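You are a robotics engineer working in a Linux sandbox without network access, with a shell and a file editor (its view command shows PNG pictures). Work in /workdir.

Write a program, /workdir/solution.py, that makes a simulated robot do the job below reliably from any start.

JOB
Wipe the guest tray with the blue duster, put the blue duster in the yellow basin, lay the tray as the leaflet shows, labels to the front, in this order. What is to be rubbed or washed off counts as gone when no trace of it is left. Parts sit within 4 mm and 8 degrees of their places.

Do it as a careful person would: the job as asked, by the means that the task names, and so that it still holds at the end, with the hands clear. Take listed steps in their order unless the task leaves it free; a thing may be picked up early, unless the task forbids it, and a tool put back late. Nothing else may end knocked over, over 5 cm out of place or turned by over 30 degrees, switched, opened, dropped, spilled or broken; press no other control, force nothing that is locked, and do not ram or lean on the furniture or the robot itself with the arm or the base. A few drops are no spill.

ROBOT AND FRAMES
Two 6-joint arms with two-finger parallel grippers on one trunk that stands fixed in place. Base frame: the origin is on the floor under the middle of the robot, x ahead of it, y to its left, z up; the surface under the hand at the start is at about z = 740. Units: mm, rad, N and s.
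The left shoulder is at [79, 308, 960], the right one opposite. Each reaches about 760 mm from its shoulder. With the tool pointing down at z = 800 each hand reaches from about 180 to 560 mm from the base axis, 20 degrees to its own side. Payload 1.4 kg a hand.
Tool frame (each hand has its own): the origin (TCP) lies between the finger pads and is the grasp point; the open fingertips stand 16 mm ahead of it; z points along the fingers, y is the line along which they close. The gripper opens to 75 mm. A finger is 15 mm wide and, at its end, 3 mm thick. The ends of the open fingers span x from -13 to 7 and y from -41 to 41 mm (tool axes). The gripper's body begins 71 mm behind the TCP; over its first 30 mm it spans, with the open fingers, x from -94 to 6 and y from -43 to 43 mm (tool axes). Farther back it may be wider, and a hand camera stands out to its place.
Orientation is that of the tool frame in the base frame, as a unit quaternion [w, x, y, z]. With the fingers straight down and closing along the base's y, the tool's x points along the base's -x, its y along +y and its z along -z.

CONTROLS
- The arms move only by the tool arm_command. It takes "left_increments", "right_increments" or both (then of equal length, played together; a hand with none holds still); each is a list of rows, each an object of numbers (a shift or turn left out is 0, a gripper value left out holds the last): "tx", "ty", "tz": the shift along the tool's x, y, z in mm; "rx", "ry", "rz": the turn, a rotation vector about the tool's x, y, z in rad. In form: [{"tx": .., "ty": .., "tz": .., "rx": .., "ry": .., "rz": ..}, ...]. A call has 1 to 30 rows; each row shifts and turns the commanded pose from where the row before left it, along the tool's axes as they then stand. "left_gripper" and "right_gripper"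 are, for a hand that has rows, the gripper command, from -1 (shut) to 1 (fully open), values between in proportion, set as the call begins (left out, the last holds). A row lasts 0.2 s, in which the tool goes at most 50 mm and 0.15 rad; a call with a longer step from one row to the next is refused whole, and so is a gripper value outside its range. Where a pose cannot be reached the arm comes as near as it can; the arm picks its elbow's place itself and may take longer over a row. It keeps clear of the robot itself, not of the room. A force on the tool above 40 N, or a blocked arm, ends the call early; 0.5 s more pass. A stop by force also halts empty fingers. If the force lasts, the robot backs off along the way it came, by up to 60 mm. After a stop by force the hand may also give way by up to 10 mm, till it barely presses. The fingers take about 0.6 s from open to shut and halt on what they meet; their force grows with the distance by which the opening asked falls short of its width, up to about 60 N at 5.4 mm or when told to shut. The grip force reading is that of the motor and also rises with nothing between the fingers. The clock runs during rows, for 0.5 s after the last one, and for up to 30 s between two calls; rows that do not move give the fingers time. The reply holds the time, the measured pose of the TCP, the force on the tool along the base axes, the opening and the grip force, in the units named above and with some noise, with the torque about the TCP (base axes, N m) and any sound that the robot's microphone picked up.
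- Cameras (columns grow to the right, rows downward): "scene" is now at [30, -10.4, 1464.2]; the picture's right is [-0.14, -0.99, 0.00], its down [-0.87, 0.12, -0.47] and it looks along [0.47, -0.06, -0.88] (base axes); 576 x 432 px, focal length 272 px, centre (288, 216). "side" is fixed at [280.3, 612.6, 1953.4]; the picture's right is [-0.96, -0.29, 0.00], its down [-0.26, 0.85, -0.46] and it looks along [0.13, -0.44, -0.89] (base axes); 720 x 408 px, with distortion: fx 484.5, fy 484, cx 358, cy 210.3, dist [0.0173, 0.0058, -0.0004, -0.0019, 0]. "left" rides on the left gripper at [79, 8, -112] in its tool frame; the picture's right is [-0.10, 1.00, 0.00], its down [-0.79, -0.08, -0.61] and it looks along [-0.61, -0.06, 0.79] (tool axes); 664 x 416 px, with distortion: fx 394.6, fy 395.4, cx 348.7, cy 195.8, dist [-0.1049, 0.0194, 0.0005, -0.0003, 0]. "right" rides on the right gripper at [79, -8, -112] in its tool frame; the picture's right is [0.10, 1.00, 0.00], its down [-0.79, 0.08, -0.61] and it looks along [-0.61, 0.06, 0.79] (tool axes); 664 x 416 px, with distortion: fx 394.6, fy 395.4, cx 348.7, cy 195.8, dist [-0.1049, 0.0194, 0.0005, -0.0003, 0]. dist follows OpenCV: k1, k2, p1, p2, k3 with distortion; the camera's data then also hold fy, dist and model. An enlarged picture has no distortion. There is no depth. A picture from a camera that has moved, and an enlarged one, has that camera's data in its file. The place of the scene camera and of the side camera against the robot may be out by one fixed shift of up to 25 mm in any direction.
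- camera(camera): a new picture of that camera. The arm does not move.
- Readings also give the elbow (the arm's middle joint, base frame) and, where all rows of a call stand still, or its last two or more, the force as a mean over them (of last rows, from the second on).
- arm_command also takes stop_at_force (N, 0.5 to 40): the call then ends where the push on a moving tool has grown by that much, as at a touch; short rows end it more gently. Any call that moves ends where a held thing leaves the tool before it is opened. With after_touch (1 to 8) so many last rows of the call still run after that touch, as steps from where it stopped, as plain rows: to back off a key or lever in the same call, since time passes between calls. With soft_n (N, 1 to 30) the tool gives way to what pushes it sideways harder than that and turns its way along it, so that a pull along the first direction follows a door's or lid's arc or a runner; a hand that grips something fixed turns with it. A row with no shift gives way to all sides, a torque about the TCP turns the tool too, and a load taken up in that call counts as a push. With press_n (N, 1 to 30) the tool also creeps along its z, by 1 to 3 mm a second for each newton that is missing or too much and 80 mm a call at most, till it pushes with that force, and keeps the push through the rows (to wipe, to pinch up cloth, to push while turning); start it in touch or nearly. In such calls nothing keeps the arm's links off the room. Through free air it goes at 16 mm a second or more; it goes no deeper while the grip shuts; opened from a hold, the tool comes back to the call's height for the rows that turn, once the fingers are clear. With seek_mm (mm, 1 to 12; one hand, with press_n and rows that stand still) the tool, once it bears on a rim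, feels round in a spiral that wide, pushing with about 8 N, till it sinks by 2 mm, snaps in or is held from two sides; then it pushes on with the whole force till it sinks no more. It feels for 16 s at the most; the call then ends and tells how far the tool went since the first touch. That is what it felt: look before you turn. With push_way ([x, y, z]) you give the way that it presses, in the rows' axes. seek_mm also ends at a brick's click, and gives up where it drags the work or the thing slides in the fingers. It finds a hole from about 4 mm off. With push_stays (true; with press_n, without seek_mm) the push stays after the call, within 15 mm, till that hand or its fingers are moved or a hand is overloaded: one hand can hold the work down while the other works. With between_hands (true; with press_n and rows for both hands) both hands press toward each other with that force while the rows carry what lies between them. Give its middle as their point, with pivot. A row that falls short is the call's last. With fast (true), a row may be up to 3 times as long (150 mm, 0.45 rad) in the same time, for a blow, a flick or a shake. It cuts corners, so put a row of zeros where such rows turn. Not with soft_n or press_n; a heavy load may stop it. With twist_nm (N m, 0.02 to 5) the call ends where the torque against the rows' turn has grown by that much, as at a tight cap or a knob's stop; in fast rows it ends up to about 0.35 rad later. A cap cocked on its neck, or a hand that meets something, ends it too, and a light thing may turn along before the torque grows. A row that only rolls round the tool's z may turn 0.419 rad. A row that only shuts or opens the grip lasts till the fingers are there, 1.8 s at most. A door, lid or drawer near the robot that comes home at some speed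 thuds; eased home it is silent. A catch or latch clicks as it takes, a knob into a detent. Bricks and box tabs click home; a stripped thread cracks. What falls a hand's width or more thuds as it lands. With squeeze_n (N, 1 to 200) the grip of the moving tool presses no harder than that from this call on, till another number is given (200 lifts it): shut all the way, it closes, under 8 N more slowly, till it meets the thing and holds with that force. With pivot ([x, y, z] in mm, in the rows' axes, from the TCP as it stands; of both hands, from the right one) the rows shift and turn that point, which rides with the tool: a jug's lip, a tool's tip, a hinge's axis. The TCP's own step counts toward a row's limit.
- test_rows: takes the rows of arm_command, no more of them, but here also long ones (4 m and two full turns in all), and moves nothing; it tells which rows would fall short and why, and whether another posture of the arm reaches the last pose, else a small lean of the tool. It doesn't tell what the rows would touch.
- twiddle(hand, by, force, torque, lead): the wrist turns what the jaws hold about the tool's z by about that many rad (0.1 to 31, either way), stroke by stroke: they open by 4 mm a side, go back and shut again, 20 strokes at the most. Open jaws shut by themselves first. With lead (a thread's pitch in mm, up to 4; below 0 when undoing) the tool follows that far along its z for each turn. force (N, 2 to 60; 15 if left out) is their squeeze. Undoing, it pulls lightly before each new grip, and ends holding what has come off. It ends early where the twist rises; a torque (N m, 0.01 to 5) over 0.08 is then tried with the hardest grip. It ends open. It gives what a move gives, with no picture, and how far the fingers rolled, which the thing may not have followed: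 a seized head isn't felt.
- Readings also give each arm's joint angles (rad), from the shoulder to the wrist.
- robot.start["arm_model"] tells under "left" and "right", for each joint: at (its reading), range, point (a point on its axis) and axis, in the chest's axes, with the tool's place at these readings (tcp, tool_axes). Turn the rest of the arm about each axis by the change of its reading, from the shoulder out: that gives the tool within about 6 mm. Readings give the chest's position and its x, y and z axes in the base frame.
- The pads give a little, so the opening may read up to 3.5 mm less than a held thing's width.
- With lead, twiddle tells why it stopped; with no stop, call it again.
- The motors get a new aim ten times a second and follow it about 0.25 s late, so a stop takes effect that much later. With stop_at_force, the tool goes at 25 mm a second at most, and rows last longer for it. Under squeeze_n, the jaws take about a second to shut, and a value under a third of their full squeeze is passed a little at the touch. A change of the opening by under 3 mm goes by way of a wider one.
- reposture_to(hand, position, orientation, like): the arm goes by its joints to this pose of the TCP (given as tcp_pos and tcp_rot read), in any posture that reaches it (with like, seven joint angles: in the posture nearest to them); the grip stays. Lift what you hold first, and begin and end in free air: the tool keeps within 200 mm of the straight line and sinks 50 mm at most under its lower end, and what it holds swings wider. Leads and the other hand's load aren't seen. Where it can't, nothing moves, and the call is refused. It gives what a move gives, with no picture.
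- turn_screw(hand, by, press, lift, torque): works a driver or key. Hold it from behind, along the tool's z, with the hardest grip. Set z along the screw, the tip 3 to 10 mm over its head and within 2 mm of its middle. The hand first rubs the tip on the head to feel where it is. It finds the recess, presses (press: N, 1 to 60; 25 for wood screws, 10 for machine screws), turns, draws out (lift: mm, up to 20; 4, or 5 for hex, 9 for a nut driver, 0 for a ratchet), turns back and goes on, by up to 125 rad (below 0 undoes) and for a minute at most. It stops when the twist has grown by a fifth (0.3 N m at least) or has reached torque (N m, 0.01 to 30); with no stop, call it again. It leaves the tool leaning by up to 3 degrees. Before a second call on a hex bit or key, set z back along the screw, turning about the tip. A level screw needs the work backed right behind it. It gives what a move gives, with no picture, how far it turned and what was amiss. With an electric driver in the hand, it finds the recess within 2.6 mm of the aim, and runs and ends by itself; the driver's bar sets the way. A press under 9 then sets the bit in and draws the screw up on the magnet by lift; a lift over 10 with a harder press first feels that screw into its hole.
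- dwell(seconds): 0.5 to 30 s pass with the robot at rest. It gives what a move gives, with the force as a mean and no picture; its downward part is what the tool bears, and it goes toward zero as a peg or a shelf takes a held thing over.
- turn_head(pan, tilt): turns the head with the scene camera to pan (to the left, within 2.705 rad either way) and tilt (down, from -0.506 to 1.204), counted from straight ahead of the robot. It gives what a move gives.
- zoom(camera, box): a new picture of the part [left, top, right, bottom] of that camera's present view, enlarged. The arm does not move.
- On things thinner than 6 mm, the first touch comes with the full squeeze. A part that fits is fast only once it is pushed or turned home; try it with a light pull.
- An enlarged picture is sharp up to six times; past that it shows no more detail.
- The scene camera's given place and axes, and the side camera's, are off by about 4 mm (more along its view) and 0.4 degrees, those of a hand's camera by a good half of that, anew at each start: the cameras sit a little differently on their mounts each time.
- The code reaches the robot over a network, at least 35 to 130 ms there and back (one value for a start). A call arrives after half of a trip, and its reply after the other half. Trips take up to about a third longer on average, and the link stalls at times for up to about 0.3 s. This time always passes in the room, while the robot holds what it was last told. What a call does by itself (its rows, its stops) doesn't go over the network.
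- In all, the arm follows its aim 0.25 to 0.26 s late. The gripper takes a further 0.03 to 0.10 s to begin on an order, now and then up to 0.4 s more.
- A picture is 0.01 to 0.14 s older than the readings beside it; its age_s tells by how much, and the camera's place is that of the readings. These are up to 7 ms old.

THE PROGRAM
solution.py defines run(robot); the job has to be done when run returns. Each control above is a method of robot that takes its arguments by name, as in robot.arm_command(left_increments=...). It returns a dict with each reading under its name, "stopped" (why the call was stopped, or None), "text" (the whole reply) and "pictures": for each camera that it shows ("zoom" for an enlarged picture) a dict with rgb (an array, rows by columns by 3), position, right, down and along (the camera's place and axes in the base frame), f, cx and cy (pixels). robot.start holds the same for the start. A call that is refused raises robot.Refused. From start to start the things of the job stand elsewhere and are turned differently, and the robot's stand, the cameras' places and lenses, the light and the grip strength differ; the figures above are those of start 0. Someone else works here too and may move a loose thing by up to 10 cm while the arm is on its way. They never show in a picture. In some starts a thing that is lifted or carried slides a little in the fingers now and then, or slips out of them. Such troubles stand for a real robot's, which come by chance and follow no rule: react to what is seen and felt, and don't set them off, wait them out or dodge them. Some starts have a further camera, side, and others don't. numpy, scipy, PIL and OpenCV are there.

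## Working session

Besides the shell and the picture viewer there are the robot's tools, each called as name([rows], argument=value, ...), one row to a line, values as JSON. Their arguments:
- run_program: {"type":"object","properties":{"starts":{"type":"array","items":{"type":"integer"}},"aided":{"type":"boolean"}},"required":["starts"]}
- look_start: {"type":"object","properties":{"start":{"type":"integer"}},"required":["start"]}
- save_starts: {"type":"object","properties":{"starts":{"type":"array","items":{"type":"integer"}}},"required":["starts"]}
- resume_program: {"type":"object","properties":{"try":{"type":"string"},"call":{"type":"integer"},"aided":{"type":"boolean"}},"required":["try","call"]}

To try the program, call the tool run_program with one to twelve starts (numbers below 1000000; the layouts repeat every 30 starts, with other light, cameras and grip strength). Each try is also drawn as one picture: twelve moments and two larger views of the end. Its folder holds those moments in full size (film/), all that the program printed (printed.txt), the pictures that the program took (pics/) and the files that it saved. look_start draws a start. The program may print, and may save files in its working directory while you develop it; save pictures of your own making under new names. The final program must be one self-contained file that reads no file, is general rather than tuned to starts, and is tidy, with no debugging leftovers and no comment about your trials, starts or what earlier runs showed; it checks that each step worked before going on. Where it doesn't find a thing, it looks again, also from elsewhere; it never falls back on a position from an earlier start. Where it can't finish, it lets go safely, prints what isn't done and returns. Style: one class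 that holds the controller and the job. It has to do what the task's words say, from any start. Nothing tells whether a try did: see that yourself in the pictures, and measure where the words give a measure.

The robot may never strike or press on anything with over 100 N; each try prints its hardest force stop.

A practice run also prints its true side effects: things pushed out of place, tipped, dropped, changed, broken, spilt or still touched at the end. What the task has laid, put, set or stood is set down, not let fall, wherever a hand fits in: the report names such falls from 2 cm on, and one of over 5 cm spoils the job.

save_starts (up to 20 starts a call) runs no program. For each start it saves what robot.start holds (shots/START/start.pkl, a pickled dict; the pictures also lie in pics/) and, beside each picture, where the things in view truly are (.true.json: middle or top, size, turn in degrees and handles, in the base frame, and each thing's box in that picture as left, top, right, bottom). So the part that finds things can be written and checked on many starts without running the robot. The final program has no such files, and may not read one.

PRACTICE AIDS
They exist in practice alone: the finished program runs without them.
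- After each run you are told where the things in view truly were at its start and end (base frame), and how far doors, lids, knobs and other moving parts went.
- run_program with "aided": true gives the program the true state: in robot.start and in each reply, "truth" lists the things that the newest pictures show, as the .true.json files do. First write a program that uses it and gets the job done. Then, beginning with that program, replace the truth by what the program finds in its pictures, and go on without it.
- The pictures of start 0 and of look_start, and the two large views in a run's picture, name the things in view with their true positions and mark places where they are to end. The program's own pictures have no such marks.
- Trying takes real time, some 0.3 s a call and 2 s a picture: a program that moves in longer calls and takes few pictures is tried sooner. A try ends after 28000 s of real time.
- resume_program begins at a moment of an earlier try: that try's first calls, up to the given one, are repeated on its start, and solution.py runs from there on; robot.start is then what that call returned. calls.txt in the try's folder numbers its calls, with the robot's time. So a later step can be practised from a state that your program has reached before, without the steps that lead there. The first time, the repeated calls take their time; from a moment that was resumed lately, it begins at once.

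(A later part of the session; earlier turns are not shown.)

```bash
cd /workdir; cat dev/parts.py dev/track.py
```

```text
# ---------------------------------------------------------------- the things of the job

ROUND, HALF_TURN, ONE_WAY = 24, 2, 1
ON_FACE, ON_SIDE, ON_HEAD = rx(np.pi / 2), ry(np.pi / 2), rx(np.pi)


def make_shape(edges, solids, screens=(), wall=(), pinches=(), turns=HALF_TURN, tumbles=(),
               floor=0.0, squeeze=20.0, lead=None, crisp=0.8, tinted=lambda points: True, face=None):
    """Turns is how often the outline repeats in a full turn, tumbles how it lies when tipped over.

    Floor is the height at which it carries what is put into it, lead how it enters its own place
    if that fits closely, crisp the share of its edges that a picture can be expected to show,
    tinted tells where it has its main colour, and face holds the lines of its flat label as boxes.
    """
    skin = np.vstack([surface(body) for body in solids])
    rests = [pose(R, [0, 0, 0]) for R in (np.eye(3), *tumbles)]
    middle = (skin[:, :3].min(0) + skin[:, :3].max(0)) / 2
    for rest in rests:
        rest[:3, 3] = -np.r_[apply(rest, middle)[:2], apply(rest, skin[:, :3])[:, 2].min()]
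    return Record(edges=np.vstack(edges), wall=lathe(wall), screens=list(screens), halo=1.0,
                  solids=solids, skin=skin, tinted=np.ones(len(skin), bool) & tinted(skin[:, :3]),
                  middle=middle, radius=np.linalg.norm(skin[:, :3] - middle, axis=1).max(),
                  height=skin[:, 2].max(), rests=rests, pinches=sum(pinches, []), turns=turns,
                  floor=floor, squeeze=squeeze, lead=lead, crisp=crisp, face=face)


def pinch(z, width, axis=None, cost=0.0, along=(0,), across=(0,)):
    """Places for the pads, which close along the thing's x (0), its y (1), or any diameter."""
    return [Record(point=np.array([x, y, z], float), width=width, axis=axis, cost=cost + abs(x) / 40)
            for x in along for y in across]


def leading(corner, lean, play, over=False):
    """A thing goes into, or over, its place leaning towards one corner, with that much play there."""
    way = np.sign(corner) if corner[0] != corner[1] else unit(np.array(corner))
    return Record(corner=np.r_[corner, 0], lean=np.r_[lean, 0], way=np.r_[-way if over else way, 0], play=play)


def tub(length, width, corner, height, wall, top, bottom, floor, **options):
    inner = max(corner - wall / 2, 0)
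    edges = [brim(length, width, corner, height, 1, top), brim(length, width, corner, 0, -1, bottom),
             brim(length - 2 * wall, width - 2 * wall, inner, height, 1, top, inward=True)]
    solids = [solid(length, width, corner, 0, height, wall), solid(length, width, corner, 0, floor)]
    x, y = length / 2, width / 2
    walls = [box(*(sign * np.array(spans)), (bottom / 2, height - top / 2)) for sign in (-1, 1)
             for spans in (((corner / 2 - x, x - corner / 2), (y - wall, y)), ((x - wall, x), (corner / 2 - y, y - corner / 2)))]
    return make_shape(edges, solids, walls, floor=floor, **options)


def holder(width, height, holes):
    pinches = [pinch(height / 2, width, 1, along=(0, -30, 30, -55, 55))]
    return make_shape(block(192, width, height) + holes, [solid(192, width, 0, 0, height)],
                      [slab(192, width, height)], pinches=pinches, tumbles=[ON_FACE, ON_HEAD],
                      floor=5.0, squeeze=35.0, crisp=0.7)


def carton(height):
    pinches = [pinch(z, width, axis, cost + extra) for width, axis, cost in ((22, 1, 0), (45, 0, 0.4))
               for z, extra in ((height - 20, 0), (height - 10, 0.3), (height - 35, 0.6))]
    face = Record(frame=pose(ON_FACE, (0, -11, height - 25)), half=np.array([17.0, 17.0]),
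                  boxes=[(-14.5, 14.5, 3.0, 8.0), (-6.5, 6.5, -8.7, -3.2)])
    return make_shape(block(45, 22, height), [solid(45, 22, 0, 0, height)], [slab(45, 22, height)],
                      pinches=pinches, tumbles=[ON_FACE, ON_SIDE, ON_HEAD], squeeze=15.0, face=face,
                      lead=leading((22.5, 11), (0.12, 0.17), 1.0))


def leaflet():
    lean = pose(rx(-0.533), (0, 0, 8))
    rim = brim(424, 294, 0, 0, rounding=0.0, step=8.0)
    board = lean @ pose(rx(np.pi / 2), (0, 0, 147))
    edges = np.c_[apply(board, rim[:, :3]), (rim[:, 3:12].reshape(-1, 3, 3) @ board[:3, :3].T).reshape(-1, 9),
                  rim[:, 12]]
    solids = [solid(424, 294, 0, -6, 0, frame=board), solid(424, 150, 0, 0, 6, frame=flat(0, 75, 0))]
    screen = convex(apply(board, box((-212, 212), (-147, 147), (-4, 0)).points))
    shape = make_shape([edges], solids, [screen], turns=ONE_WAY)
    shape.rests = [np.eye(4)]
    return shape


TRAY = tub(354, 258, 3, 20, 8.1, 2.4, 3.9, 4.0, crisp=0.7)
BASIN = tub(190.4, 170.4, 20.8, 27.9, 3, 1, 9.8, 4.0, crisp=0.7,
            tinted=lambda points: np.abs(points[:, :2]).max(1) > 70)
DISH = tub(86, 58, 10.5, 18, 3.9, 1.1, 4.2, 4.0, crisp=0.55, tumbles=[ON_FACE, ON_HEAD],
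           pinches=[pinch(10, 58, 1, along=(0, -15, 15, -26, 26)), pinch(15, 4, 0, 2.0, (0, -10, 10), (-41, 41)),
                    pinch(15, 4, 1, 2.0, (0, -22, 22), (-27, 27))])
LEAFLET = leaflet()
STAND = holder(52, 24, [ring(37, 24, inward=True, x=x) for x in (-69, -23, 23, 69)])
RACK = holder(40, 30, [brim(47, 24, 0, 30, inward=True, x=x) for x in (-60, 0, 60)])
TALL_CARTON, SHORT_CARTON = carton(100), carton(75)
BOTTLE = make_shape(
    [ring(23.6, 95, rounding=0.9, step=3), ring(23.6, 81.5, facing=-1, step=3), ring(35, 70.4),
     ring(35, 0, facing=-1, rounding=3.7)],
    [solid(35, 35, 17.5, 0, 74), solid(23.6, 23.6, 11.8, 74, 95)],
    [turned([(1, 17), (70.4, 17), (80.5, 11)]), turned([(81.5, 11.5), (94.5, 11.5)])],
    wall=[(3, 17.5), (70.4, 17.5)], turns=ROUND, tumbles=[ON_FACE],
    lead=leading((10, 10), (0.13, 0.13), 1.0),
    pinches=[pinch(57, 35), pinch(89.5, 23.6, cost=0.6), pinch(45, 35, cost=0.6)],
    tinted=lambda points: (np.abs(points[:, 2] - 43) > 16) & (np.hypot(points[:, 0], points[:, 1]) > 13))
SOAP = make_shape(
    block(58, 38, 22, 4.5) + [brim(56, 15, 0, 22, inward=True)], [solid(58, 38, 4.5, 0, 22)],
    [convex(np.r_[slab(52, 32, 22).points, slab(58, 38, 16).points + [0, 0, 3]])],
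    pinches=[pinch(z, width, axis, (z - 14) / 10, along) for z in (14, 17.5)
             for width, axis, along in ((58, 0, (0, -8, 8)), (38, 1, (0, -16, 16)))],
    tumbles=[ON_FACE, ON_SIDE, ON_HEAD], crisp=0.7,
    tinted=lambda points: (np.abs(points[:, 1]) > 8) | (points[:, 2] < 20),
    face=Record(frame=flat(0, 0, 22), half=np.array([25.0, 5.5]),
                boxes=[(-22.5, -16.6, -2.2, 4), (-16, -2.4, -2.2, 2.7), (-2, 1, -2.2, 3.6), (3.3, 7.7, -2.2, 4),
                       (8, 22.7, -2.2, 2.7), (17.7, 20.2, -3.8, -2.2)]))
COASTER = make_shape(
    [ring(60, 16, rounding=1.9), ring(60, 0, facing=-1, rounding=3.2),
     ring(51.9, 16, inward=True, rounding=0.8)], [solid(60, 60, 30, 0, 16, 5), solid(60, 60, 30, 0, 4)],
    wall=[(3, 30), (14, 30)], pinches=[pinch(8.5, 60), pinch(15, 6, None, 2.0, across=(-27, 27))],
    turns=ROUND, tumbles=[ON_HEAD, ON_FACE], floor=4.0, crisp=0.7)
GLASS = make_shape(
    [ring(53.6, 85), ring(49.6, 85, inward=True), ring(45.3, 0, facing=-1)],
    [solid(50, 50, 25, 0, 45), solid(53.6, 53.6, 26.8, 45, 85)], [turned([(0, 22), (84, 26)])],
    wall=[(0, 22.65), (85, 26.8)],
    pinches=[pinch(70, 53), pinch(50, 51, cost=0.8)], turns=ROUND, tumbles=[ON_FACE, ON_HEAD],
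    floor=74.2, lead=leading((16, 16), (0.08, 0.08), 2.0), crisp=0.55)
COVER = make_shape(
    [ring(58.7, 15.8, rounding=1.0), ring(58.7, 0, facing=-1)], [solid(58.7, 58.7, 29.35, 0, 15.8)],
    [turned([(0, 29), (15.5, 29)])], wall=[(0, 29.35), (15, 29.35)], pinches=[pinch(8.5, 58.7)],
    turns=ROUND, tumbles=[ON_HEAD, ON_FACE], squeeze=9.0, lead=leading((20, 20), (0.14, 0.14), 1.2, over=True))
DUSTER = make_shape([np.zeros((0, 13))], [solid(100, 100, 10, 0, 18)], [slab(104, 104, 18)],
                    pinches=[pinch(11, 31, 0), pinch(11, 31, 1)], turns=4, squeeze=200.0)
PLATE = Record(T=np.eye(4), shape=Record(
    solids=[solid(260, 850, 0, 600, 892, frame=flat(32, 0, 0))], middle=np.array([32.0, 0, 830]),
    radius=460.0, floor=0.0, screens=[box((-98, 162), (-425, 425), (830, 892))], halo=8.0))

# Logarithms of red and of blue over green and of green itself, against the table; the last's spread.
COLOURS = {
    "table": (0.0, 0.0, -0.05, 0.22), "tray": (-0.01, 0.02, 0.58, 0.15), "white": (0.05, -0.055, 0.42, 0.3),
    "teak": (0.39, -0.5, -0.6, 0.55), "yellow": (0.21, -0.95, 0.0, 0.35), "green": (-0.46, -0.09, -0.1, 0.45),
    "pink": (0.28, -0.03, 0.0, 0.35), "sky": (-0.28, 0.28, -0.3, 0.4), "blue": (-0.21, 1.04, -0.9, 0.45),
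    "slate": (-0.065, -0.02, -0.3, 0.3), "glass": (-0.11, -0.03, 0.1, 0.25)}

FIXTURES = [("tray", TRAY, "tray"), ("leaflet", LEAFLET, "white"), ("basin", BASIN, "yellow"),
            ("duster", DUSTER, "blue")]

# The leaflet, step by step: name, shape, colour, what it goes into, and where in that (right, back).
LAYOUT = [
    ("carton rack", RACK, "teak", "tray", (-58, 85)),
    ("bottle stand", STAND, "teak", "tray", (-58, 2)),
    ("soap dish", DISH, "slate", "tray", (-58, -75)),
    ("back coaster", COASTER, "teak", "tray", (118.5, 50)),
    ("front coaster", COASTER, "teak", "tray", (118.5, -45)),
    ("vanity kit", SHORT_CARTON, "white", "carton rack", (0, 0)),
    ("shower cap", SHORT_CARTON, "sky", "carton rack", (60, 0)),
    ("dental kit", TALL_CARTON, "green", "carton rack", (-60, 0)),
    ("conditioner", BOTTLE, "white", "bottle stand", (-23, 0)),
    ("shower gel", BOTTLE, "green", "bottle stand", (23, 0)),
    ("shampoo", BOTTLE, "yellow", "bottle stand", (-69, 0)),
    ("body lotion", BOTTLE, "pink", "bottle stand", (69, 0)),
    ("soap", SOAP, "white", "soap dish", (0, 0)),
    ("back glass", GLASS, "glass", "back coaster", (0, 0)),
    ("front glass", GLASS, "glass", "front coaster", (0, 0)),
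    ("back cover", COVER, "white", "back glass", (0, 0)),
    ("front cover", COVER, "white", "front glass", (0, 0))]
LAYOUT_STEPS = (5, 8, 12, 15, 17)


def make_things():
    """All things by name, as yet without a pose."""
    things = {}
    for name, shape, colour, *place in FIXTURES + LAYOUT:
        things[name] = Record(name=name, shape=shape, colour=colour, T=None, doubt=2.5,
                              tries=0, alarms=0, searches=0, missed_at=[],
                              holder=things[place[0]] if place else None, spot=place[1] if place else None)
        forget(things[name])
    return things


def middle_of(thing):
    return apply(thing.T, thing.shape.middle)


def lowest(shape, T):
    return apply(T, shape.skin[:, :3])[..., 2].min(-1)


def upright(T):
    return T[2, 2] > 0.95


def seat_in(thing, T):
    """Where the leaflet wants a thing whose holder stands at T, the latter turned to the front."""
    return T @ flat(*thing.spot, thing.holder.shape.floor)


def due_pose(thing):
    """The place that the leaflet gives to a thing, by the tray."""
    return seat_in(thing, due_pose(thing.holder)) if thing.holder else thing.T


def home_pose(thing):
    """The same by its holder, as that stands."""
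    holder = thing.holder
    front = heading(due_pose(holder))
    turn = 0.0 if holder.shape.turns == ROUND else wrap(heading(holder.T) - front, np.pi)
    return seat_in(thing, flat(*holder.T[:3, 3], front + turn))


# ---------------------------------------------------------------- where a hand truly is
# An arm's errors are learnt from its camera by a Kalman filter. They are: lasting offsets of the
# joints, offsets that fade as the arm moves on, the camera's seat, and the robot's stand.

LASTING, FADING, SEAT, STAND_ERROR = (slice(k, k + 6) for k in (0, 6, 12, 18))
FADING_SPREAD = np.array([2.0, 3.0, 3.0, 3.0, 3.0, 3.0]) / 1000
FIRST_ERRORS = np.r_[0, 0.004, [0] * 10, 0.8, 0, -1.1, 0, 0, 0, 3.5, 0, 3.3, 0, -0.0166, 0]
FIRST_DOUBT = spread(0.008, 0.007, 0.009, 0.033, 0.028, 0.035, *FADING_SPREAD, 2, 2, 3, *[0.004] * 3,
                     9, 7, 2.5, 0.003, 0.005, 0.005)
TABLE_MIDDLE = np.array([400.0, 0.0, TABLE])


def make_arm(name, start):
    side, q = SIDES[name], read_joints(start, name)
    read = tool_pose(side, q)
    return Record(name=name, side=side, q=q, command=read, in_step=False, sag=SAG.copy(),
                  play=np.zeros(6), errors=FIRST_ERRORS.copy(), doubt=FIRST_DOUBT.copy(),
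                  mount=inv(read) @ given_pose(start["pictures"][name]),
                  opening=FULL_OPENING, gap=FULL_OPENING, held=None, grip=None, parked=False, calibrated=False)


def note_joints(arm, q):
    keep = np.ones(24)
    keep[FADING] = np.exp(-np.linalg.norm(q - arm.q) / 1.5)
    arm.errors = arm.errors * keep
    arm.doubt = arm.doubt * np.outer(keep, keep) + FIRST_DOUBT * (1 - keep ** 2)
    arm.play = np.clip(arm.play - (q - arm.q), -BACKLASH, BACKLASH)
    arm.q = q


def true_joints(arm, q=None):
    """The angles that the joints truly have at these readings, or at the present ones."""
    q = arm.q if q is None else q
    return q + arm.errors[LASTING] + arm.errors[FADING] + arm.play + bending(q)


def true_tool(arm, q=None):
    return twist(arm.errors[STAND_ERROR], TABLE_MIDDLE) @ tool_pose(arm.side, true_joints(arm, q))


def readings_for(arm, T):
    """The joint readings at which the tool truly has this pose, or each of these."""
    angles = solve_joints(arm.side, inv(twist(arm.errors[STAND_ERROR], TABLE_MIDDLE)) @ T)
    q = 2 * angles - true_joints(arm, angles)
    return q + angles - true_joints(arm, q)


def camera_seat(arm):
    return twist(arm.errors[SEAT], arm.mount[:3, 3]) @ arm.mount


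def carry_over(lever):
    """Turns a shift and turn about one point into those about a point that lies a lever away."""
    return np.block([[np.eye(3), np.cross(np.eye(3), lever).T], [np.zeros((3, 3)), np.eye(3)]])


def camera_rates(arm, pivot):
    """How the camera shifts and turns, about the pivot, with each of the arm's errors."""
    tool = true_tool(arm)
    joints = joint_rates(arm.side, true_joints(arm), pivot)
    seat = carry_over(pivot - apply(tool, arm.mount[:3, 3])) @ np.kron(np.eye(2), tool[:3, :3])
    return np.hstack([joints, joints, seat, carry_over(pivot - TABLE_MIDDLE)])


def learn(arm, rates, prior, step, information):
    """Takes in a measurement that has moved its prior by a step and adds this information."""
    gain = arm.doubt @ rates.T @ np.linalg.inv(prior)
    arm.errors = arm.errors + gain @ step
    arm.doubt = arm.doubt - gain @ (prior - np.linalg.inv(np.linalg.inv(prior) + information)) @ gain.T


def locate_camera(arm, view, landmarks):
    """Fits the hand's picture to the things around, learns from it, and tells how well they agree.

    Where they do not, the fit is tried again with more doubt about what has been learnt.
    """
    view.T = true_tool(arm) @ camera_seat(arm)
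    pivot = view.T[:3, 3] + 220 * view.T[:3, 2]
    rates, least, results = camera_rates(arm, pivot), 0.42, []
    for doubt in (arm.doubt, arm.doubt + 0.25 * FIRST_DOUBT):
        prior = rates @ doubt @ rates.T + spread(0.4, 0.4, 0.4, 0.002, 0.002, 0.002)
        result = fit(view, landmarks, view.screens, pivot, 2 * prior, loose=True)
        result.placed = result.support > least and result.count > 30
        if result.placed:
            arm.doubt = doubt
            learn(arm, rates, prior, -result.step, result.information)
            view.T = inv(result.motion) @ view.T
            return result
        results.append(result)
        if result.count < 120:
            break
        least = max(result.support + 0.2, 0.55)
    return results[0]
```

```bash
cd /workdir; cat dev/debug.py; cat tmp/tr.py; cat tmp/ov.py; cat tmp/crop.py; ls runs/020_start6 | head -20; ls runs/020_start6 | wc -l; df -h . | tail -1
```

```text
# ---- development only
import pickle as _pickle
np.set_printoptions(precision=1, suppress=True, linewidth=200)
_count = [0]


def keep(view, name, things=None, **extra):
    _count[0] += 1
    f = f"v{_count[0]:03d}_{name}".replace(" ", "_")
    cv2.imwrite(f + ".jpg", view.rgb[:, :, ::-1].astype(np.uint8), [cv2.IMWRITE_JPEG_QUALITY, 96])
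    _pickle.dump(dict(T=view.T, f=view.f, centre=view.centre,
                      things={n: t.T for n, t in (things or {}).items()}, **extra), open(f + ".pkl", "wb"))
    return f


_trace = open("trace.txt", "w", buffering=1)


def log(*words):
    print(*words, file=_trace)


class Late(BaseException):
    pass


_limit = 1800
_work = GuestTray.work


def _new_work(self):
    global _limit
    try:
        _work(self)
    except Late:
        print("LATE")
    _limit = 0


GuestTray.work = _new_work


class Traced:
    """Logs every call."""
    def __init__(self, robot, job):
        self._robot, self._job, self.start, self.Refused, self.n, self.clock = robot, job, robot.start, robot.Refused, 0, 0
        self.truth, self.scene = {}, False

    def __getattr__(self, name):
        def call(**kw):
            r = getattr(self._robot, name)(**kw)
            self.n += 1
            if r.get("truth"):
                self.truth = {**(getattr(self, "truth", {}) if kw.get("camera") == "scene" and self.scene else {}), **{t["name"]: t for t in (r["truth"]["things"] if isinstance(r["truth"], dict) else r["truth"])}}
            self.scene = kw.get("camera") == "scene"
            if _limit and self.clock > _limit:
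                raise Late()
            if "clock" in r:
                self.last, self.clock = r, r["clock"]
            if name in ("arm_command", "reposture_to"):
                arm = [a for a in self._job.arms if a.name + "_increments" in kw or kw.get("hand") == a.name][0]
                q = read_joints(r, arm.name)
                extra = [l for l in r["text"].split("\n") if not l.startswith(("left", "right", "clock", "chest", "head"))]
                opts = {k: (len(v) if k.endswith("ments") else round(v, 2) if isinstance(v, float) else v) for k, v in kw.items() if k not in ("position", "orientation")}
                log(f"  #{self.n} {r['clock']:.1f}", name[:3], *[f"{k[:7]}={v}" for k, v in opts.items()], "tcp", np.array(r[arm.name + "_tcp_pos"]).round(),
                    "lag", ((solve_joints(arm.side, arm.command) - q) * 1000).round(), "F", r[arm.name + "_force"], "gap", r[arm.name + "_finger_gap"], r["stopped"] or "", *extra)
            return r
        return call


_init = GuestTray.__init__


def _traced_init(self, robot):
    _init(self, Traced(robot, self))


GuestTray.__init__ = _traced_init


def _fmt(v):
    if isinstance(v, Record):
        if hasattr(v, "kind"):
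            return f"<{v.kind} {v.arm.name} cost {v.cost:.1f} w{v.width:.0f} op{v.opening:.0f}/{v.release:.0f} tilt{np.degrees(np.arccos(np.clip(-v.tool[2, 2], -1, 1))):.0f} to {v.target[:3, 3].round()}>"
        if hasattr(v, "support"):
            return f"<sup {v.support:.2f} n{v.count} {v.step[:3]} {(v.step[3:] * 1000).round()}>"
        return getattr(v, "name", "<>")
    if isinstance(v, list):
        return "[" + " ".join(_fmt(x) for x in v) + "]"
    if isinstance(v, float):
        return f"{v:.1f}"
    return "" if callable(v) or isinstance(v, np.ndarray) else str(v)


def _wrap(name, before=True):
    old = getattr(GuestTray, name)

    def new(self, *a, **k):
        if before:
            log(f"{name}(", *[_fmt(x) for x in a], ")")
        r = old(self, *a, **k)
        if r is not None and name != "survey" and not (name in ("sight", "inspect") and r):
            log(f" {name} ->", _fmt(r))
        return r
    setattr(GuestTray, name, new)


for _n in ("take", "put", "rub", "lay", "draw", "visit", "survey", "give_back", "follow_tray"):
    _wrap(_n)
_wrap("enter")
for _n in ("insert", "line_up", "fit_grip", "settle", "sight", "inspect", "hindrances"):
    _wrap(_n, False)
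_look, _overview, _fit_level = GuestTray.look, GuestTray.overview, fit_level


def _new_look(self, arm, sought=None):
    before = {t.name: t.T for t in self.standing()}
    view = _look(self, arm, sought)
    f = keep(view, arm.name + "_" + (arm.held.name if arm.held else sought.name if sought else ""), self.things, tool=true_tool(arm), gap=arm.gap,
             held=arm.held and arm.held.name, grip=arm.grip, truth=self.robot.truth, q=arm.q, clarity=view.clarity, doubts={n: t.doubt for n, t in self.things.items()})
    _last[0] = f
    notes = [f"{n}:{c:.2f}{(self.things[n].T - before[n])[:2, 3]}" for n, c in view.clarity.items()
             if c < 0.55 or sought and n == sought.name or np.linalg.norm((self.things[n].T - before[n])[:2, 3]) > 1.5]
    log("  look", f, _fmt(view.agreement), "" if view.agreement.placed else "UNPLACED", *notes, "DISTURBED" * self.disturbed)
    return view


_last = [None]
_fit_grip = GuestTray.fit_grip


def _new_fit_grip(self, arm, view):
    r = _fit_grip(self, arm, view)
    m = _pickle.load(open(_last[0] + ".pkl", "rb"))
    m["grip"] = arm.grip
    _pickle.dump(m, open(_last[0] + ".pkl", "wb"))
    return r


GuestTray.fit_grip = _new_fit_grip


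def _new_overview(self, points=None):
    view = _overview(self, points)
    log("  overview", keep(view, "scene", self.things, truth=self.robot.truth))
    return view


def fit_level(view, thing, screens, shift):
    r = _fit_level(view, thing, screens, shift)
    if hasattr(thing, "name") and (view.f < 600 or r.support < 0.6 * thing.shape.crisp or np.linalg.norm(r.step[:3]) > 2):
        log("   fit", thing.name, _fmt(r))
    return r


GuestTray.look, GuestTray.overview = _new_look, _new_overview
_find_marks = find_marks


def find_marks(*a):
    m = _find_marks(*a)
    print("marks", len(m), m[np.argsort(-m[:, 2])][:6] * [1, 1, 100] if len(m) < 40 else np.percentile(m[:, 2] * 100, [0, 10, 50, 90, 100]).round())
    return m



_forget, _read_label, _find, _lay = forget, read_label, find, GuestTray.lay


def forget(thing):
    if thing.T is not None:
        log("   FORGET", thing.name, thing.T[:3, 3].round())
    _forget(thing)


def read_label(view, thing, screens):
    _read_label(view, thing, screens)
    if thing.label is not None and view.f < 600:
        log("   label", thing.name, np.degrees(label_guess(thing)).round())


def find(view, maps, missing, known, *a):
    _find(view, maps, missing, known, *a)
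    log("   find", *[f"{t.name}:" + ("-" if t.T is None else f"{t.T[:3, 3].round()}{'' if upright(t.T) else 'LYING'}") for t in missing])


def _new_lay(self, thing):
    try:
        _lay(self, thing)
    except Exception:
        import traceback
        print(traceback.format_exc()[-700:])
        log(traceback.format_exc())
        for arm in self.arms:
            if arm.held:
                self.give_back(arm)
    if thing.T is not None and self.ready(thing):
        m = inv(home_pose(thing)) @ thing.T
        log(" LAID" if self.laid(thing) else " NOT LAID", thing.name, m[:3, 3], "due", (thing.T - due_pose(thing))[:2, 3], round(np.degrees(np.abs(wrap(label_turns(thing) - heading(m))).min()), 1))


GuestTray.lay = _new_lay
_finish = GuestTray.finish


def _new_finish(self):
    _finish(self)
    print(round(self.robot.clock), "s; tries", "".join(str(p.tries) for p in self.parts))
    _pickle.dump({n: (t.T, t.label) for n, t in self.things.items()}, open("end.pkl", "wb"))


GuestTray.finish = _new_finish
import re,sys
run,s=sys.argv[1:3]
a=int(sys.argv[3]) if len(sys.argv)>3 else 0
b=int(sys.argv[4]) if len(sys.argv)>4 else 10**9
L=open(f'/workdir/runs/{run}_start{s}/trace.txt').read().split('\n')
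out=[];last=''
for i,l in enumerate(L,1):
    if not a<=i<=b: continue
    m=re.match(r'  look (v\d+)|  overview (v\d+)',l)
    if m: last=m.group(1) or m.group(2)
    t=None
    if l.startswith('lay('): t=f'\n{i} {l[5:-2].upper()}:'
    elif l.startswith('take('): t='T['+re.sub(r'take\( [a-z ]+ <| to \[.*','',l).replace('cost ','c').replace('left','L').replace('right','R').replace('set aside','aside')+']'
    elif l.startswith('put('): t='P['+('lay' if '<lay' in l else 'aside')+']'
    elif 'take -> False' in l: t='Tx'+last
    elif 'enter -> False' in l: t='ex'
    elif 'enter -> True' in l: t='E'
    elif 'inspect -> False' in l: t='ix'+last
    elif 'sight -> False' in l: t='sx'+last
    elif l.startswith('survey'): t='S'
    elif l.startswith('visit'): t='V'
    elif 'FORGET' in l: t='F('+l.split('FORGET ')[1].split(' [')[0]+last+')'
    elif 'LYING' in l: t='LYING'+last
    elif 'LAID' in l: t=('NOT' if 'NOT' in l else 'OK')+re.sub(r'\s+',' ',l[l.index('['):]).replace('. ',' ')+last
    elif l.startswith('give_back'): t='GIVEBACK'
    elif 'left the' in l or 'slip' in l or 'thud' in l.lower(): t='<<'+l[-60:]+'>>'
    if t: out.append(t)
print(' '.join(out))
# usage: ov.py run scale pat...  overlay model on saved views
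from load import *
run=sys.argv[1]; s=float(sys.argv[2]); I=[]
for p in sys.argv[3:]:
    r=run
    if ':' in p: r,p=run+'_start'+p.split(':')[0],p.split(':')[1]
    d=f'/workdir/runs/{r}'; f=sorted(glob.glob(f'{d}/v*{p}*.jpg'))[0]
    m=pickle.load(open(f[:-3]+'pkl','rb')); c=m['centre']+0.5
    v=make_view(dict(rgb=cv2.imread(f)[:,:,::-1],f=m['f'],cx=c[0],cy=c[1]),m['T']); W=make_things()
    for n,T in m['things'].items(): W[n].T=T
    if m.get('held'): W[m['held']].T=m['tool']@m['grip']
    th=[t for t in W.values() if t.T is not None]
    sc=th+([Record(T=m['tool'],shape=hand_shape(m['gap']))] if 'tool' in m else [])
    im=(255*(v.rgb/255)**0.75).astype('u1'); e=visible_edges(v,th,sc)
    im=cv2.resize(im,None,fx=s,fy=s,interpolation=cv2.INTER_CUBIC if s>1 else cv2.INTER_AREA)
    for u in e.pixels:
        c=((u+0.5)*s-0.5)*16; cv2.circle(im,(int(c[0]),int(c[1])),12,(255,0,0),-1,cv2.LINE_AA,4)
    cv2.putText(im,r[4:]+' '+os.path.basename(f)[:-4],(4,14),0,0.5,(255,0,255),1,cv2.LINE_AA); I.append(im)
save('/workdir/tmp/a.png',sheet(I,1700))
# crop.py RUN start:NNN:name[:scale] ... : crops round a thing, raw beside overlay
from views import *
run=sys.argv[1]; tiles=[]
for a in sys.argv[2:]:
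    s,n,name,*k=a.split(':'); f=glob.glob(f'/workdir/runs/{run}_start{s}/v{int(n):03d}_*.jpg')[0]
    v,W,m,st=load_view(f); t=[t for t in W.values() if name.replace('_',' ') in t.name][0]
    px,dp=project(v,middle_of(t)); r=int((float(k[0]) if k else 1.4)*t.shape.radius*v.f/dp); S=300/(2*r)
    M=np.array([[S,0,150-S*px[0]],[0,S,150-S*px[1]]]); im=cv2.warpAffine(v.rgb,M,(300,300),flags=cv2.INTER_CUBIC).clip(0,255).astype(np.uint8); ov=im.copy()
    T=[x for x in W.values() if x.T is not None and x.shape is not DUSTER]; e=visible_edges(v,T,T+v.blinds)
    for p in e.pixels@M[:,:2].T+M[:,2]: cv2.circle(ov,tuple(np.rint(p).astype(int).tolist()),1,(255,0,0),-1)
    cv2.putText(im,a,(3,12),0,.4,(255,0,0)); tiles.append(np.hstack([im,ov]))
if len(tiles)%2: tiles.append(0*tiles[0])
cv2.imwrite('/workdir/tmp/a.png',np.vstack([np.hstack(tiles[k:k+2]) for k in range(0,len(tiles),2)])[:,:,::-1])
calls.txt
end.pkl
film
film.png
pics
printed.txt
solution.py
trace.txt
v001_scene.jpg
v001_scene.pkl
v002_scene.jpg
v002_scene.pkl
v003_right_.jpg
v003_right_.pkl
v004_right_.jpg
v004_right_.pkl
v005_right_.jpg
v005_right_.pkl
v006_right_duster.jpg
v006_right_duster.pkl
510
/dev/vda        252G  6.7G   75G   9% /
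```

```bash
cd /workdir; for s in 0 1 5 6; do echo "=== $s"; python3 tmp/tr.py 020 $s; done
```

```text
=== 0
S T[> )] P[aside] S 
110 CARTON RACK: T[lay L c4.8 w40 op64/52 tilt30] P[aside] NOT[175.8 -84.3 -0 ] due [-176.9 82.1] 73.9v025 
138 CARTON RACK: T[lay R c1.4 w40 op64/46 tilt0] P[lay] OK[-2.8 -1.3 0 ] due [2.8 1.4] 0.2v031 
174 BOTTLE STAND: T[lay L c2.1 w52 op75/72 tilt25] P[lay] NOT[-2.5 2.7 0 ] due [ 2.5 -2.6] 0.0v037 
211 BOTTLE STAND: T[lay R c2.3 w52 op75/72 tilt5] P[lay] OK[-0.1 -0.1 0 ] due [0.1 0.1] 0.0v042 
243 SOAP DISH: T[lay L c6.0 w4 op28/24 tilt40] P[lay] OK[-1 -0.1 0 ] due [1 0.1] 0.0v048 
281 BACK COASTER: T[lay R c1.2 w60 op75/75 tilt0] P[lay] OK[-0.5 1.2 0 ] due [ 0.6 -1.2] 3.8v054 
311 FRONT COASTER: T[lay R c1.2 w60 op75/75 tilt0] P[lay] NOT[1.6 3.9 0 ] due [-1.6 -4 ] 1.0v060 
348 FRONT COASTER: T[lay L c2.7 w6 op30/26 tilt0] P[lay] OK[-0.3 -0.2 0 ] due [0.3 0.2] 0.6v066 S 
383 VANITY KIT: T[aside L c3.2 w22 op46/42 tilt0] P[aside] NOT[ 220 -262.7 -9 ] due [-219.5 261.3] 45.5v071 
408 VANITY KIT: T[lay R c0.1 w22 op46/42 tilt5] P[lay] E NOT[-0.9 -0.6 0 ] due [3 1.3] 0.7v080 
474 VANITY KIT: T[lay R c0.0 w22 op46/42 tilt5] Txv081 OK[-0.8 -0.9 0 ] due [2.8 1.4] 0.1v081 
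481 SHOWER CAP: V T[aside L c5.5 w22 op46/42 tilt40] P[aside] NOT[ 42.5 -156.6 -5 ] due [-40.9 156.8] 164.9v086 
512 SHOWER CAP: T[lay R c0.7 w22 op46/42 tilt5] P[lay] E OK[-0.1 0.1 -0 ] due [1.9 1.5] 0.1v096 
581 DENTAL KIT: T[aside L c3.2 w22 op46/42 tilt0] P[aside] NOT[ 162.5 -156.3 -5 ] due [-159.9 155.7] 59.7v100 
606 DENTAL KIT: T[lay R c0.2 w22 op46/42 tilt15] P[lay] P[lay] E E E E P[lay] E E E NOT[ 4.3 -0.6 0 ] due [-2.6 0.5] 0.2v115 
734 DENTAL KIT: T[lay R c0.2 w22 op46/42 tilt15] P[lay] OK[3.3 0.6 0 ] due [-0.8 0.1] 0.3v121 S 
777 CONDITIONER: V T[lay L c1.7 w35 op59/55 tilt30] P[lay] E OK[-1.6 0.8 -0 ] due [ 0.9 -1.4] 0.3v130 
828 SHOWER GEL: V T[lay L c0.7 w35 op59/55 tilt20] P[lay] E OK[-2.2 -0.5 -0 ] due [2.1 0.9] 0.4v139 
886 SHAMPOO: V T[lay L c3.7 w35 op59/55 tilt35] P[lay] E ixv145 P[lay] ixv146 S P[lay] E E E ixv152 ex S F(shower gelv153) P[aside] NOT[ 223.4 -157.8 -9 ] due [-224 158.8] 51.0v155 
1022 SHAMPOO: T[lay R c0.6 w35 op59/55 tilt20] P[lay] ixv158 S F(conditionerv159) P[lay] E ixv162 ex S P[lay] E E E E P[aside] NOT[236.4 440.5 -9 ] due [-241 -439.4] 47.2v170 
1163 SHAMPOO: T[lay R c0.5 w35 op59/55 tilt20] P[lay] E E E E P[lay] E E E E P[lay] E E ixv186 ex S F(bottle standv187) P[aside] S V V F(conditionerv192) sxv192 
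1424 BOTTLE STAND: T[aside R c3.0 w35 op59/55 tilt0] Txv206 NOT[-16.3 -2.3 -0 ] due [16.3 2.5] 0.4v206 
1437 BOTTLE STAND: S V F(conditionerv208) sxv208 T[aside R c3.0 w35 op59/55 tilt0]
=== 1
S T[> )] P[aside] S T[> )] P[aside] S T[> )] P[aside] S 
153 CARTON RACK: T[lay L c1.0 w40 op64/52 tilt10] P[lay] OK[ 1.2 -0.5 -0 ] due [-0.5 -1.2] 0.2v036 
179 BOTTLE STAND: T[lay L c0.6 w52 op75/72 tilt0] P[lay] OK[ 0 0.4 -0 ] due [ 0.4 -0 ] 0.2v042 
209 SOAP DISH: T[lay L c3.8 w4 op28/16 tilt15] P[lay] <<ng left the tool; the commanded pose is now the measured one>> F(soap dishv044) 
224 SOAP DISH: S T[lay L c2.7 w4 op28/24 tilt0] P[lay] OK[ 0.2 -0.1 -0 ] due [-0.1 -0.2] 0.8v050 
257 BACK COASTER: T[lay R c1.2 w60 op75/75 tilt0] P[lay] OK[-2.3 0 0 ] due [-0.1 2.3] 2.9v056 
295 FRONT COASTER: T[lay R c8.5 w60 op75/75 tilt55] P[lay] <<ng left the tool; the commanded pose is now the measured one>> P[lay] F(front coasterv058) 
314 FRONT COASTER: S T[lay R c6.7 w60 op75/75 tilt50] P[lay] OK[-0.5 -0 0 ] due [-0 0.5] 1.8v065 S 
360 VANITY KIT: T[lay L c0.0 w22 op46/42 tilt0] P[lay] E OK[-1.5 0.2 -0 ] due [-0.5 1 ] 0.0v073 
403 SHOWER CAP: T[lay L c0.6 w22 op46/42 tilt5] P[lay] E E E OK[1.6 0.5 0 ] due [ 2.2 -1.1] 0.2v082 
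470 DENTAL KIT: V T[lay L c0.5 w22 op46/42 tilt20] P[lay] E E E E P[lay] E E OK[-1.5 0.2 -0 ] due [0.1 1.2] 0.5v097 S 
588 SHOWER CAP: T[lay L c0.0 w22 op46/42 tilt0] Txv099 OK[1.9 0.3 0 ] due [ 2.1 -2.2] 0.2v099 S 
603 CONDITIONER: V T[lay L c0.0 w35 op59/55 tilt0] P[lay] E OK[ 0.3 -1.1 0 ] due [-2 -1.1] 0.3v108 
651 SHOWER GEL: T[lay L c0.0 w35 op59/55 tilt0] P[lay] E OK[0.6 0.3 0 ] due [ 0.4 -1.4] 0.1v114 
691 SHAMPOO: V V T[aside L c4.9 w35 op59/55 tilt40] P[aside] NOT[-222.8 -112.2 -9 ] due [-125.6 215.4] 172.9v120 
728 SHAMPOO: V T[lay L c0.0 w35 op59/55 tilt0] P[lay] E OK[0.4 0.9 0 ] due [ 0.2 -0.5] 0.6v130 
789 BODY LOTION: T[lay L c0.4 w35 op59/55 tilt5] P[lay] <<ng left the tool; the commanded pose is now the measured one>> F(body lotionv132) 
805 BODY LOTION: S T[lay L c0.5 w35 op59/55 tilt5] P[lay] E OK[-1.1 0.7 0 ] due [-0.4 0.4] 0.6v139 S 
853 VANITY KIT: T[lay L c0.0 w22 op46/42 tilt0] Txv141 OK[-1.1 0.3 -0 ] due [ 1.7 -0.5] 0.4v141 
862 SHOWER CAP: T[lay L c0.0 w22 op46/42 tilt0] Txv142 OK[ 0.3 0.4 -0 ] due [ 2.7 -1.8] 0.1v142 S 
875 SOAP: T[aside L c5.5 w38 op62/58 tilt20] P[aside] <<ng left the tool; the commanded pose is now the measured one>> F(soapv145) 
892 SOAP: S T[aside L c5.5 w38 op62/58 tilt20] P[aside] NOT[-295.5 -40.7 -8 ] due [-55 293.4] 42.3v150 
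921 SOAP: T[lay L c2.2 w38 op62/58 tilt0] P[lay] OK[ 0.8 -0.6 0 ] due [-1.2 -1.1] 0.2v156 
954 BACK GLASS: T[lay R c0.1 w53 op75/73 tilt5] P[lay] E OK[-0.1 1.1 0 ] due [ 1.2 -0.7] 0.4v163 
1002 FRONT GLASS: T[lay L c1.7 w53 op75/73 tilt30] P[lay] <<ng left the tool; the commanded pose is now the measured one>> P[lay] F(front glassv165) 
1023 FRONT GLASS: S LYINGv166 T[aside L c7.1 w53 op75/73 tilt48] P[aside] NOT[-471.5 -70.5 -8 ] due [-92.7 467.9] 2.6v170 
1053 FRONT GLASS: T[lay L c0.0 w53 op75/73 tilt0] P[lay] E OK[ 0.1 -1.8 0 ] due [-1.1 0.7] 1.5v177 S 
1099 BACK COVER: T[lay R c0.8 w59 op75/75 tilt10] P[lay] E P[lay] E E E E OK[-0.3 1.7 0 ] due [10.3 5.9] 1.1v192 
1210 FRONT COVER: T[lay R c1.7 w59 op75/75 tilt25] P[lay] E OK[-0 -0.1 0 ] due [-1.7 1.4] 0.0v198 S
=== 5
S T[> )] S S S S F(front coasterv015) S S F(back coverv019) P[aside] S F(front coverv022) 
165 CARTON RACK: T[lay L c3.4 w40 op64/52 tilt25] P[lay] OK[ 1.5 -0.9 0 ] due [-1.5 0.9] 0.2v032 
205 BOTTLE STAND: T[lay L c2.2 w52 op66/72 tilt15] P[lay] OK[-1 0.6 0 ] due [ 1 -0.6] 0.0v038 
234 SOAP DISH: T[lay L c4.8 w58 op75/70 tilt35] P[lay] ixv043 P[lay] NOT[ 4.6 -0.7 0 ] due [-4.6 0.8] 0.4v047 
285 SOAP DISH: T[lay L c2.7 w4 op28/24 tilt0] P[lay] OK[ 0.1 -0.3 0 ] due [-0.1 0.3] 0.6v052 
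314 BACK COASTER: T[lay R c1.2 w60 op75/75 tilt0] P[lay] OK[ 0.4 -0.4 0 ] due [-0.4 0.4] 1.3v058 
347 FRONT COASTER: T[lay R c6.5 w60 op75/75 tilt45] P[lay] NOT[2.5 2 0 ] due [-2.5 -2 ] 0.3v064 
375 FRONT COASTER: T[lay L c2.7 w6 op30/26 tilt0] P[lay] OK[-1.3 -0.4 0 ] due [1.3 0.4] 2.1v070 S 
418 VANITY KIT: T[lay L c2.4 w22 op46/42 tilt35] P[lay] E E E E OK[ 1.2 -0.5 -0 ] due [-0.2 -0.5] 1.3v082 
496 SHOWER CAP: T[lay L c3.4 w45 op69/51 tilt25] P[lay] E E E E P[lay] E OK[0.2 2 0 ] due [ 0.1 -0.2] 0.1v095 
597 DENTAL KIT: V T[aside L c3.9 w22 op46/42 tilt5] P[aside] NOT[ 293.3 -254.5 -9 ] due [-279 267.5] 153.0v100 
627 DENTAL KIT: T[lay R c0.9 w22 op46/42 tilt20] P[lay] ixv103 P[lay] ixv104 S P[lay] E OK[-1.1 -1.8 0 ] due [ 1.1 -0.7] 0.9v113 S 
727 CONDITIONER: T[lay L c0.4 w35 op59/55 tilt15] P[lay] E OK[ 0.4 -0.5 0 ] due [0.7 1.6] 0.1v121 
772 SHOWER GEL: T[lay L c0.4 w35 op59/55 tilt5] P[lay] E OK[ 1.1 -0.3 -0 ] due [-0.8 0.3] 0.3v128 
819 SHAMPOO: T[lay L c3.9 w24 op48/36 tilt55] P[lay] E OK[-1 0.3 0 ] due [ 0.1 -0.2] 0.0v135 
863 BODY LOTION: V T[lay L c0.0 w35 op59/55 tilt5] P[lay] E OK[-1.2 -0.7 0 ] due [1.5 0.1] 0.0v145 S 
936 SOAP: T[aside L c5.7 w58 op75/75 tilt20] P[aside] NOT[ 195.3 -118.6 -8 ] due [-194 123.1] 44.0v150 
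963 SOAP: T[lay L c2.2 w38 op62/58 tilt5] P[lay] OK[ 0.8 -1.8 0 ] due [-1.3 1.9] 0.7v156 
999 BACK GLASS: T[lay R c5.1 w53 op75/73 tilt50] P[lay] E OK[-0.8 -1.1 0 ] due [1.6 2.1] 0.8v163 
1047 FRONT GLASS: T[lay R c2.4 w53 op75/73 tilt35] P[lay] E ixv168 P[lay] ixv169 P[lay] E F(front glassv174) sxv174 
1119 FRONT GLASS: S V T[lay L c0.0 w53 op75/73 tilt0] P[lay] ixv179 P[lay] E OK[-2 2.3 0 ] due [ 1.7 -1.5] 0.2v185 S 
1208 BODY LOTION: T[lay L c0.0 w35 op59/55 tilt5] Txv187 OK[-1.4 -0.8 0 ] due [2.5 0.2] 0.2v187 
1215 SOAP: T[lay L c5.5 w38 op52/50 tilt0] P[lay] OK[-0.1 -2.6 0 ] due [ 0.3 -1.7] 1.4v192 S 
1259 SHAMPOO: T[lay R c1.1 w35 op59/55 tilt25] Txv194 OK[-2.2 0.4 -0 ] due [3.2 0 ] 0.4v194 
1266 SOAP: T[lay L c6.4 w38 op52/44 tilt0] Txv195 OK[-0.1 -3.3 0 ] due [ 0.7 -2 ] 1.0v195 S 
1282 BACK COVER: T[lay R c2.7 w59 op75/75 tilt35] P[lay] E OK[-0.4 -0.5 0 ] due [-0 1.7] 0.0v202 
1320 FRONT COVER: T[lay R c0.6 w59 op75/75 tilt0] P[lay] E OK[ 0.1 -1.3 0 ] due [-0 -0.6] 0.1v208 S 
1360 SOAP: T[lay L c6.6 w38 op52/44 tilt0] Txv210 OK[-0.6 -1.7 0 ] due [ 0.5 -2 ] 0.6v210 S 
1374 SOAP: T[lay L c6.6 w38 op52/44 tilt0] Txv212 OK[-0.7 -1.6 0 ] due [ 0.5 -2 ] 0.7v212 S 
1388 SOAP: T[lay L c6.6 w38 op52/44 tilt0] Txv214 OK[-0.2 -1.7 0 ] due [ 0.2 -2 ] 1.0v214 S
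=== 6
S T[> )] P[aside] S 
99 CARTON RACK: T[lay L c1.5 w40 op64/52 tilt10] P[lay] OK[-0.2 -0.9 0 ] due [-0.9 0.2] 0.0v026 
131 BOTTLE STAND: T[lay L c1.3 w52 op66/72 tilt0] Txv028 NOT[-276.1 -91 -4 ] due [-87 277.4] 4.2v028 
140 BOTTLE STAND: T[lay L c0.6 w52 op75/72 tilt0] P[lay] OK[-0.3 -0.1 0 ] due [-0.1 0.3] 0.1v034 
172 SOAP DISH: T[aside L c7.9 w4 op28/24 tilt30] P[aside] NOT[-175.1 2.8 -4 ] due [ 5.4 175.1] 59.5v038 
196 SOAP DISH: T[lay L c1.2 w58 op75/70 tilt0] Txv040 NOT[-175.2 2.4 -4 ] due [ 4.9 175.2] 59.5v040 
205 SOAP DISH: S T[lay L c1.2 w58 op75/70 tilt0] Txv043 NOT[-175.4 2.4 -4 ] due [ 5 175.3] 59.6v043 
217 SOAP DISH: S T[lay L c1.2 w58 op75/70 tilt0] P[lay] OK[0.4 1.5 0 ] due [ 1.5 -0.4] 0.2v050 
253 BACK COASTER: T[lay R c1.2 w60 op75/75 tilt0] P[lay] OK[0.6 0 0 ] due [ 0 -0.6] 2.5v056 
287 FRONT COASTER: T[lay R c1.2 w60 op75/75 tilt0] P[lay] OK[-0.5 -0.4 0 ] due [-0.4 0.5] 1.3v062 S 
323 VANITY KIT: T[aside L c4.2 w45 op69/65 tilt20] P[aside] NOT[-173.3 -161.6 -9 ] due [-157.4 178.2] 121.4v067 
349 VANITY KIT: T[lay R c0.5 w45 op69/65 tilt10] P[lay] E OK[-1.1 0.3 -0 ] due [-1.3 1.2] 0.3v074 
399 SHOWER CAP: T[lay L c1.3 w22 op46/42 tilt25] P[lay] E E NOT[1 4.1 0 ] due [ 1.8 -0.4] 0.4v082 
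456 SHOWER CAP: T[lay R c0.0 w22 op46/42 tilt5] Txv083 OK[-1.3 0.2 -0 ] due [2.1 0.8] 1.3v083 
466 DENTAL KIT: T[lay L c1.2 w45 op69/65 tilt10] P[lay] E E OK[-0 1.3 -0 ] due [-0.3 -0.1] 0.0v091 S 
529 CONDITIONER: V T[lay L c0.2 w35 op59/55 tilt15] P[lay] E OK[-0.1 0.5 0 ] due [ 0 -0.8] 0.1v102 
590 SHOWER GEL: V T[lay L c0.2 w35 op59/55 tilt5] P[lay] E NOT[1.8 0.3 0 ] due [-0.5 -2.8] 2.5v110 
639 SHOWER GEL: V T[lay R c0.0 w35 op59/55 tilt0] Txv112 OK[ 1.5 0.4 -0 ] due [-0.4 -3 ] 5.5v112 
653 SHAMPOO: T[lay L c0.4 w35 op59/55 tilt0] P[lay] E OK[-0.5 2.4 0 ] due [ 1.8 -1 ] 0.2v119 
706 BODY LOTION: V T[lay L c1.7 w24 op48/36 tilt10] P[lay] <<ng left the tool; the commanded pose is now the measured one>> F(body lotionv122) 
728 BODY LOTION: S F(shampoov123) LYINGv123 V V T[aside L c6.1 w35 op59/55 tilt25] P[aside] NOT[-244.6 -77.2 -9 ] due [-73.5 244 ] 73.9v129 
773 BODY LOTION: V V T[lay R c0.0 w35 op59/55 tilt0] P[lay] E OK[-0.2 1.1 0 ] due [ 0.2 -1 ] 0.3v139 S 
842 SHAMPOO: V V T[lay R c0.0 w35 op59/55 tilt0] Txv143 NOT[ 3.5 1.5 -0 ] due [ 1.7 -4.7] 30.4v143 
861 SHAMPOO: V V T[lay R c0.0 w35 op59/55 tilt0] Txv146 NOT[ 3.4 1.5 -0 ] due [ 1.7 -4.8] 29.5v146 
879 SHAMPOO: V V T[lay R c0.0 w35 op59/55 tilt0] Txv149 NOT[ 3.6 1.4 -0 ] due [ 1.6 -4.8] 28.9v149 
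897 SHAMPOO: V V T[lay R c0.0 w35 op59/55 tilt0] P[lay] OK[ 2.6 -0.1 0 ] due [ 0 -1.7] 0.1v156 S 
947 SHOWER CAP: T[lay R c0.0 w22 op46/42 tilt0] Txv158 OK[-0.7 0.5 -0 ] due [2.2 0.7] 1.6v158 S 
962 CONDITIONER: T[lay L c0.0 w35 op59/55 tilt0] Txv160 OK[ 0.3 0.4 -0 ] due [ 0.2 -0.9] 0.0v160 S 
975 SOAP: T[aside L c6.0 w38 op62/58 tilt25] P[aside] NOT[-192.7 29 -8 ] due [ 35.5 190.9] 43.2v165 
1003 SOAP: T[lay L c2.2 w38 op62/58 tilt0] P[lay] OK[ 0.7 -1 -0 ] due [ 0.2 -1 ] 0.0v171 
1039 BACK GLASS: T[lay R c6.1 w53 op75/73 tilt55] P[lay] E E ixv177 P[lay] E F(back glassv184) sxv184 
1127 BACK GLASS: S OK[0.5 2.7 0 ] due [ 2.3 -0.8] 0.0v185 
1135 FRONT GLASS: T[lay R c0.0 w53 op75/73 tilt0] P[lay] E OK[-1 -0.4 -0 ] due [ 0.9 -0.2] 0.7v192 S 
1192 VANITY KIT: T[lay L c0.2 w22 op46/42 tilt15] P[lay] OK[0.8 0.8 0 ] due [3.4 0.7] 0.4v201 
1242 SHOWER CAP: T[lay R c0.0 w22 op46/42 tilt0] P[lay] OK[ 0.2 -0.3 0 ] due [ 1.4 -1.1] 0.5v207 
1287 CONDITIONER: T[lay L c0.0 w35 op59/55 tilt0] Txv208 NOT[ 0.4 0.1 -0 ] due [10 -1.4] 0.1v208 
1298 CONDITIONER: S T[lay L c0.0 w35 op59/55 tilt0] Txv210 NOT[ 1.1 0.3 -0 ] due [ 9.3 -1.2] 0.3v210 
1317 CONDITIONER: S T[lay L c0.0 w35 op59/55 tilt0] P[lay] OK[ 0.5 -0.6 -0 ] due [ 0.7 -0.9] 0.0v219 
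1375 SHOWER GEL: T[lay R c0.0 w35 op59/55 tilt0] P[lay] OK[-1.5 -0.7 0 ] due [0.5 0 ] 0.5v225 
1417 SHAMPOO: V V T[lay L c0.0 w35 op59/55 tilt0] Txv228 NOT[-3.1 10.4 -0 ] due [8.1 1.8] 16.3v228 
1439 SHAMPOO: V T[lay R c0.0 w35 op59/55 tilt0] P[lay] E OK[1.9 4.7 0 ] due [ 1.2 -2.3] 0.1v237 
1497 BODY LOTION: T[lay R c0.0 w35 op59/55 tilt0] P[lay] OK[-0.9 -0.7 -0 ] due [-1.1 0.7] 0.0v242 
1527 SOAP: V NOT[ 1.5 -1 0 ] due [ 9.3 -0.9] 0.3v243 
1536 SOAP: V NOT[ 0.9 -1.4 0 ] due [ 9.1 -0.9] 0.5v244 
1545 SOAP: V NOT[ 0.9 -1.6 0 ] due [ 9 -1.] 0.4v245 
1553 SOAP: V NOT[ 0.9 -1.6 0 ] due [ 8.9 -1 ] 0.2v246 
1561 SOAP: V NOT[ 0.8 -1.6 0 ] due [ 8.8 -1 ] 0.3v247 
1569 SOAP: V NOT[ 1.4 -0.9 0 ] due [ 9 -1.] 0.1v248 
1578 SOAP: V NOT[ 1 -1.4 0 ] due [ 8.9 -1 ] 0.4v249 
1587 BACK GLASS: T[lay R c0.0 w53 op75/73 tilt0]
```

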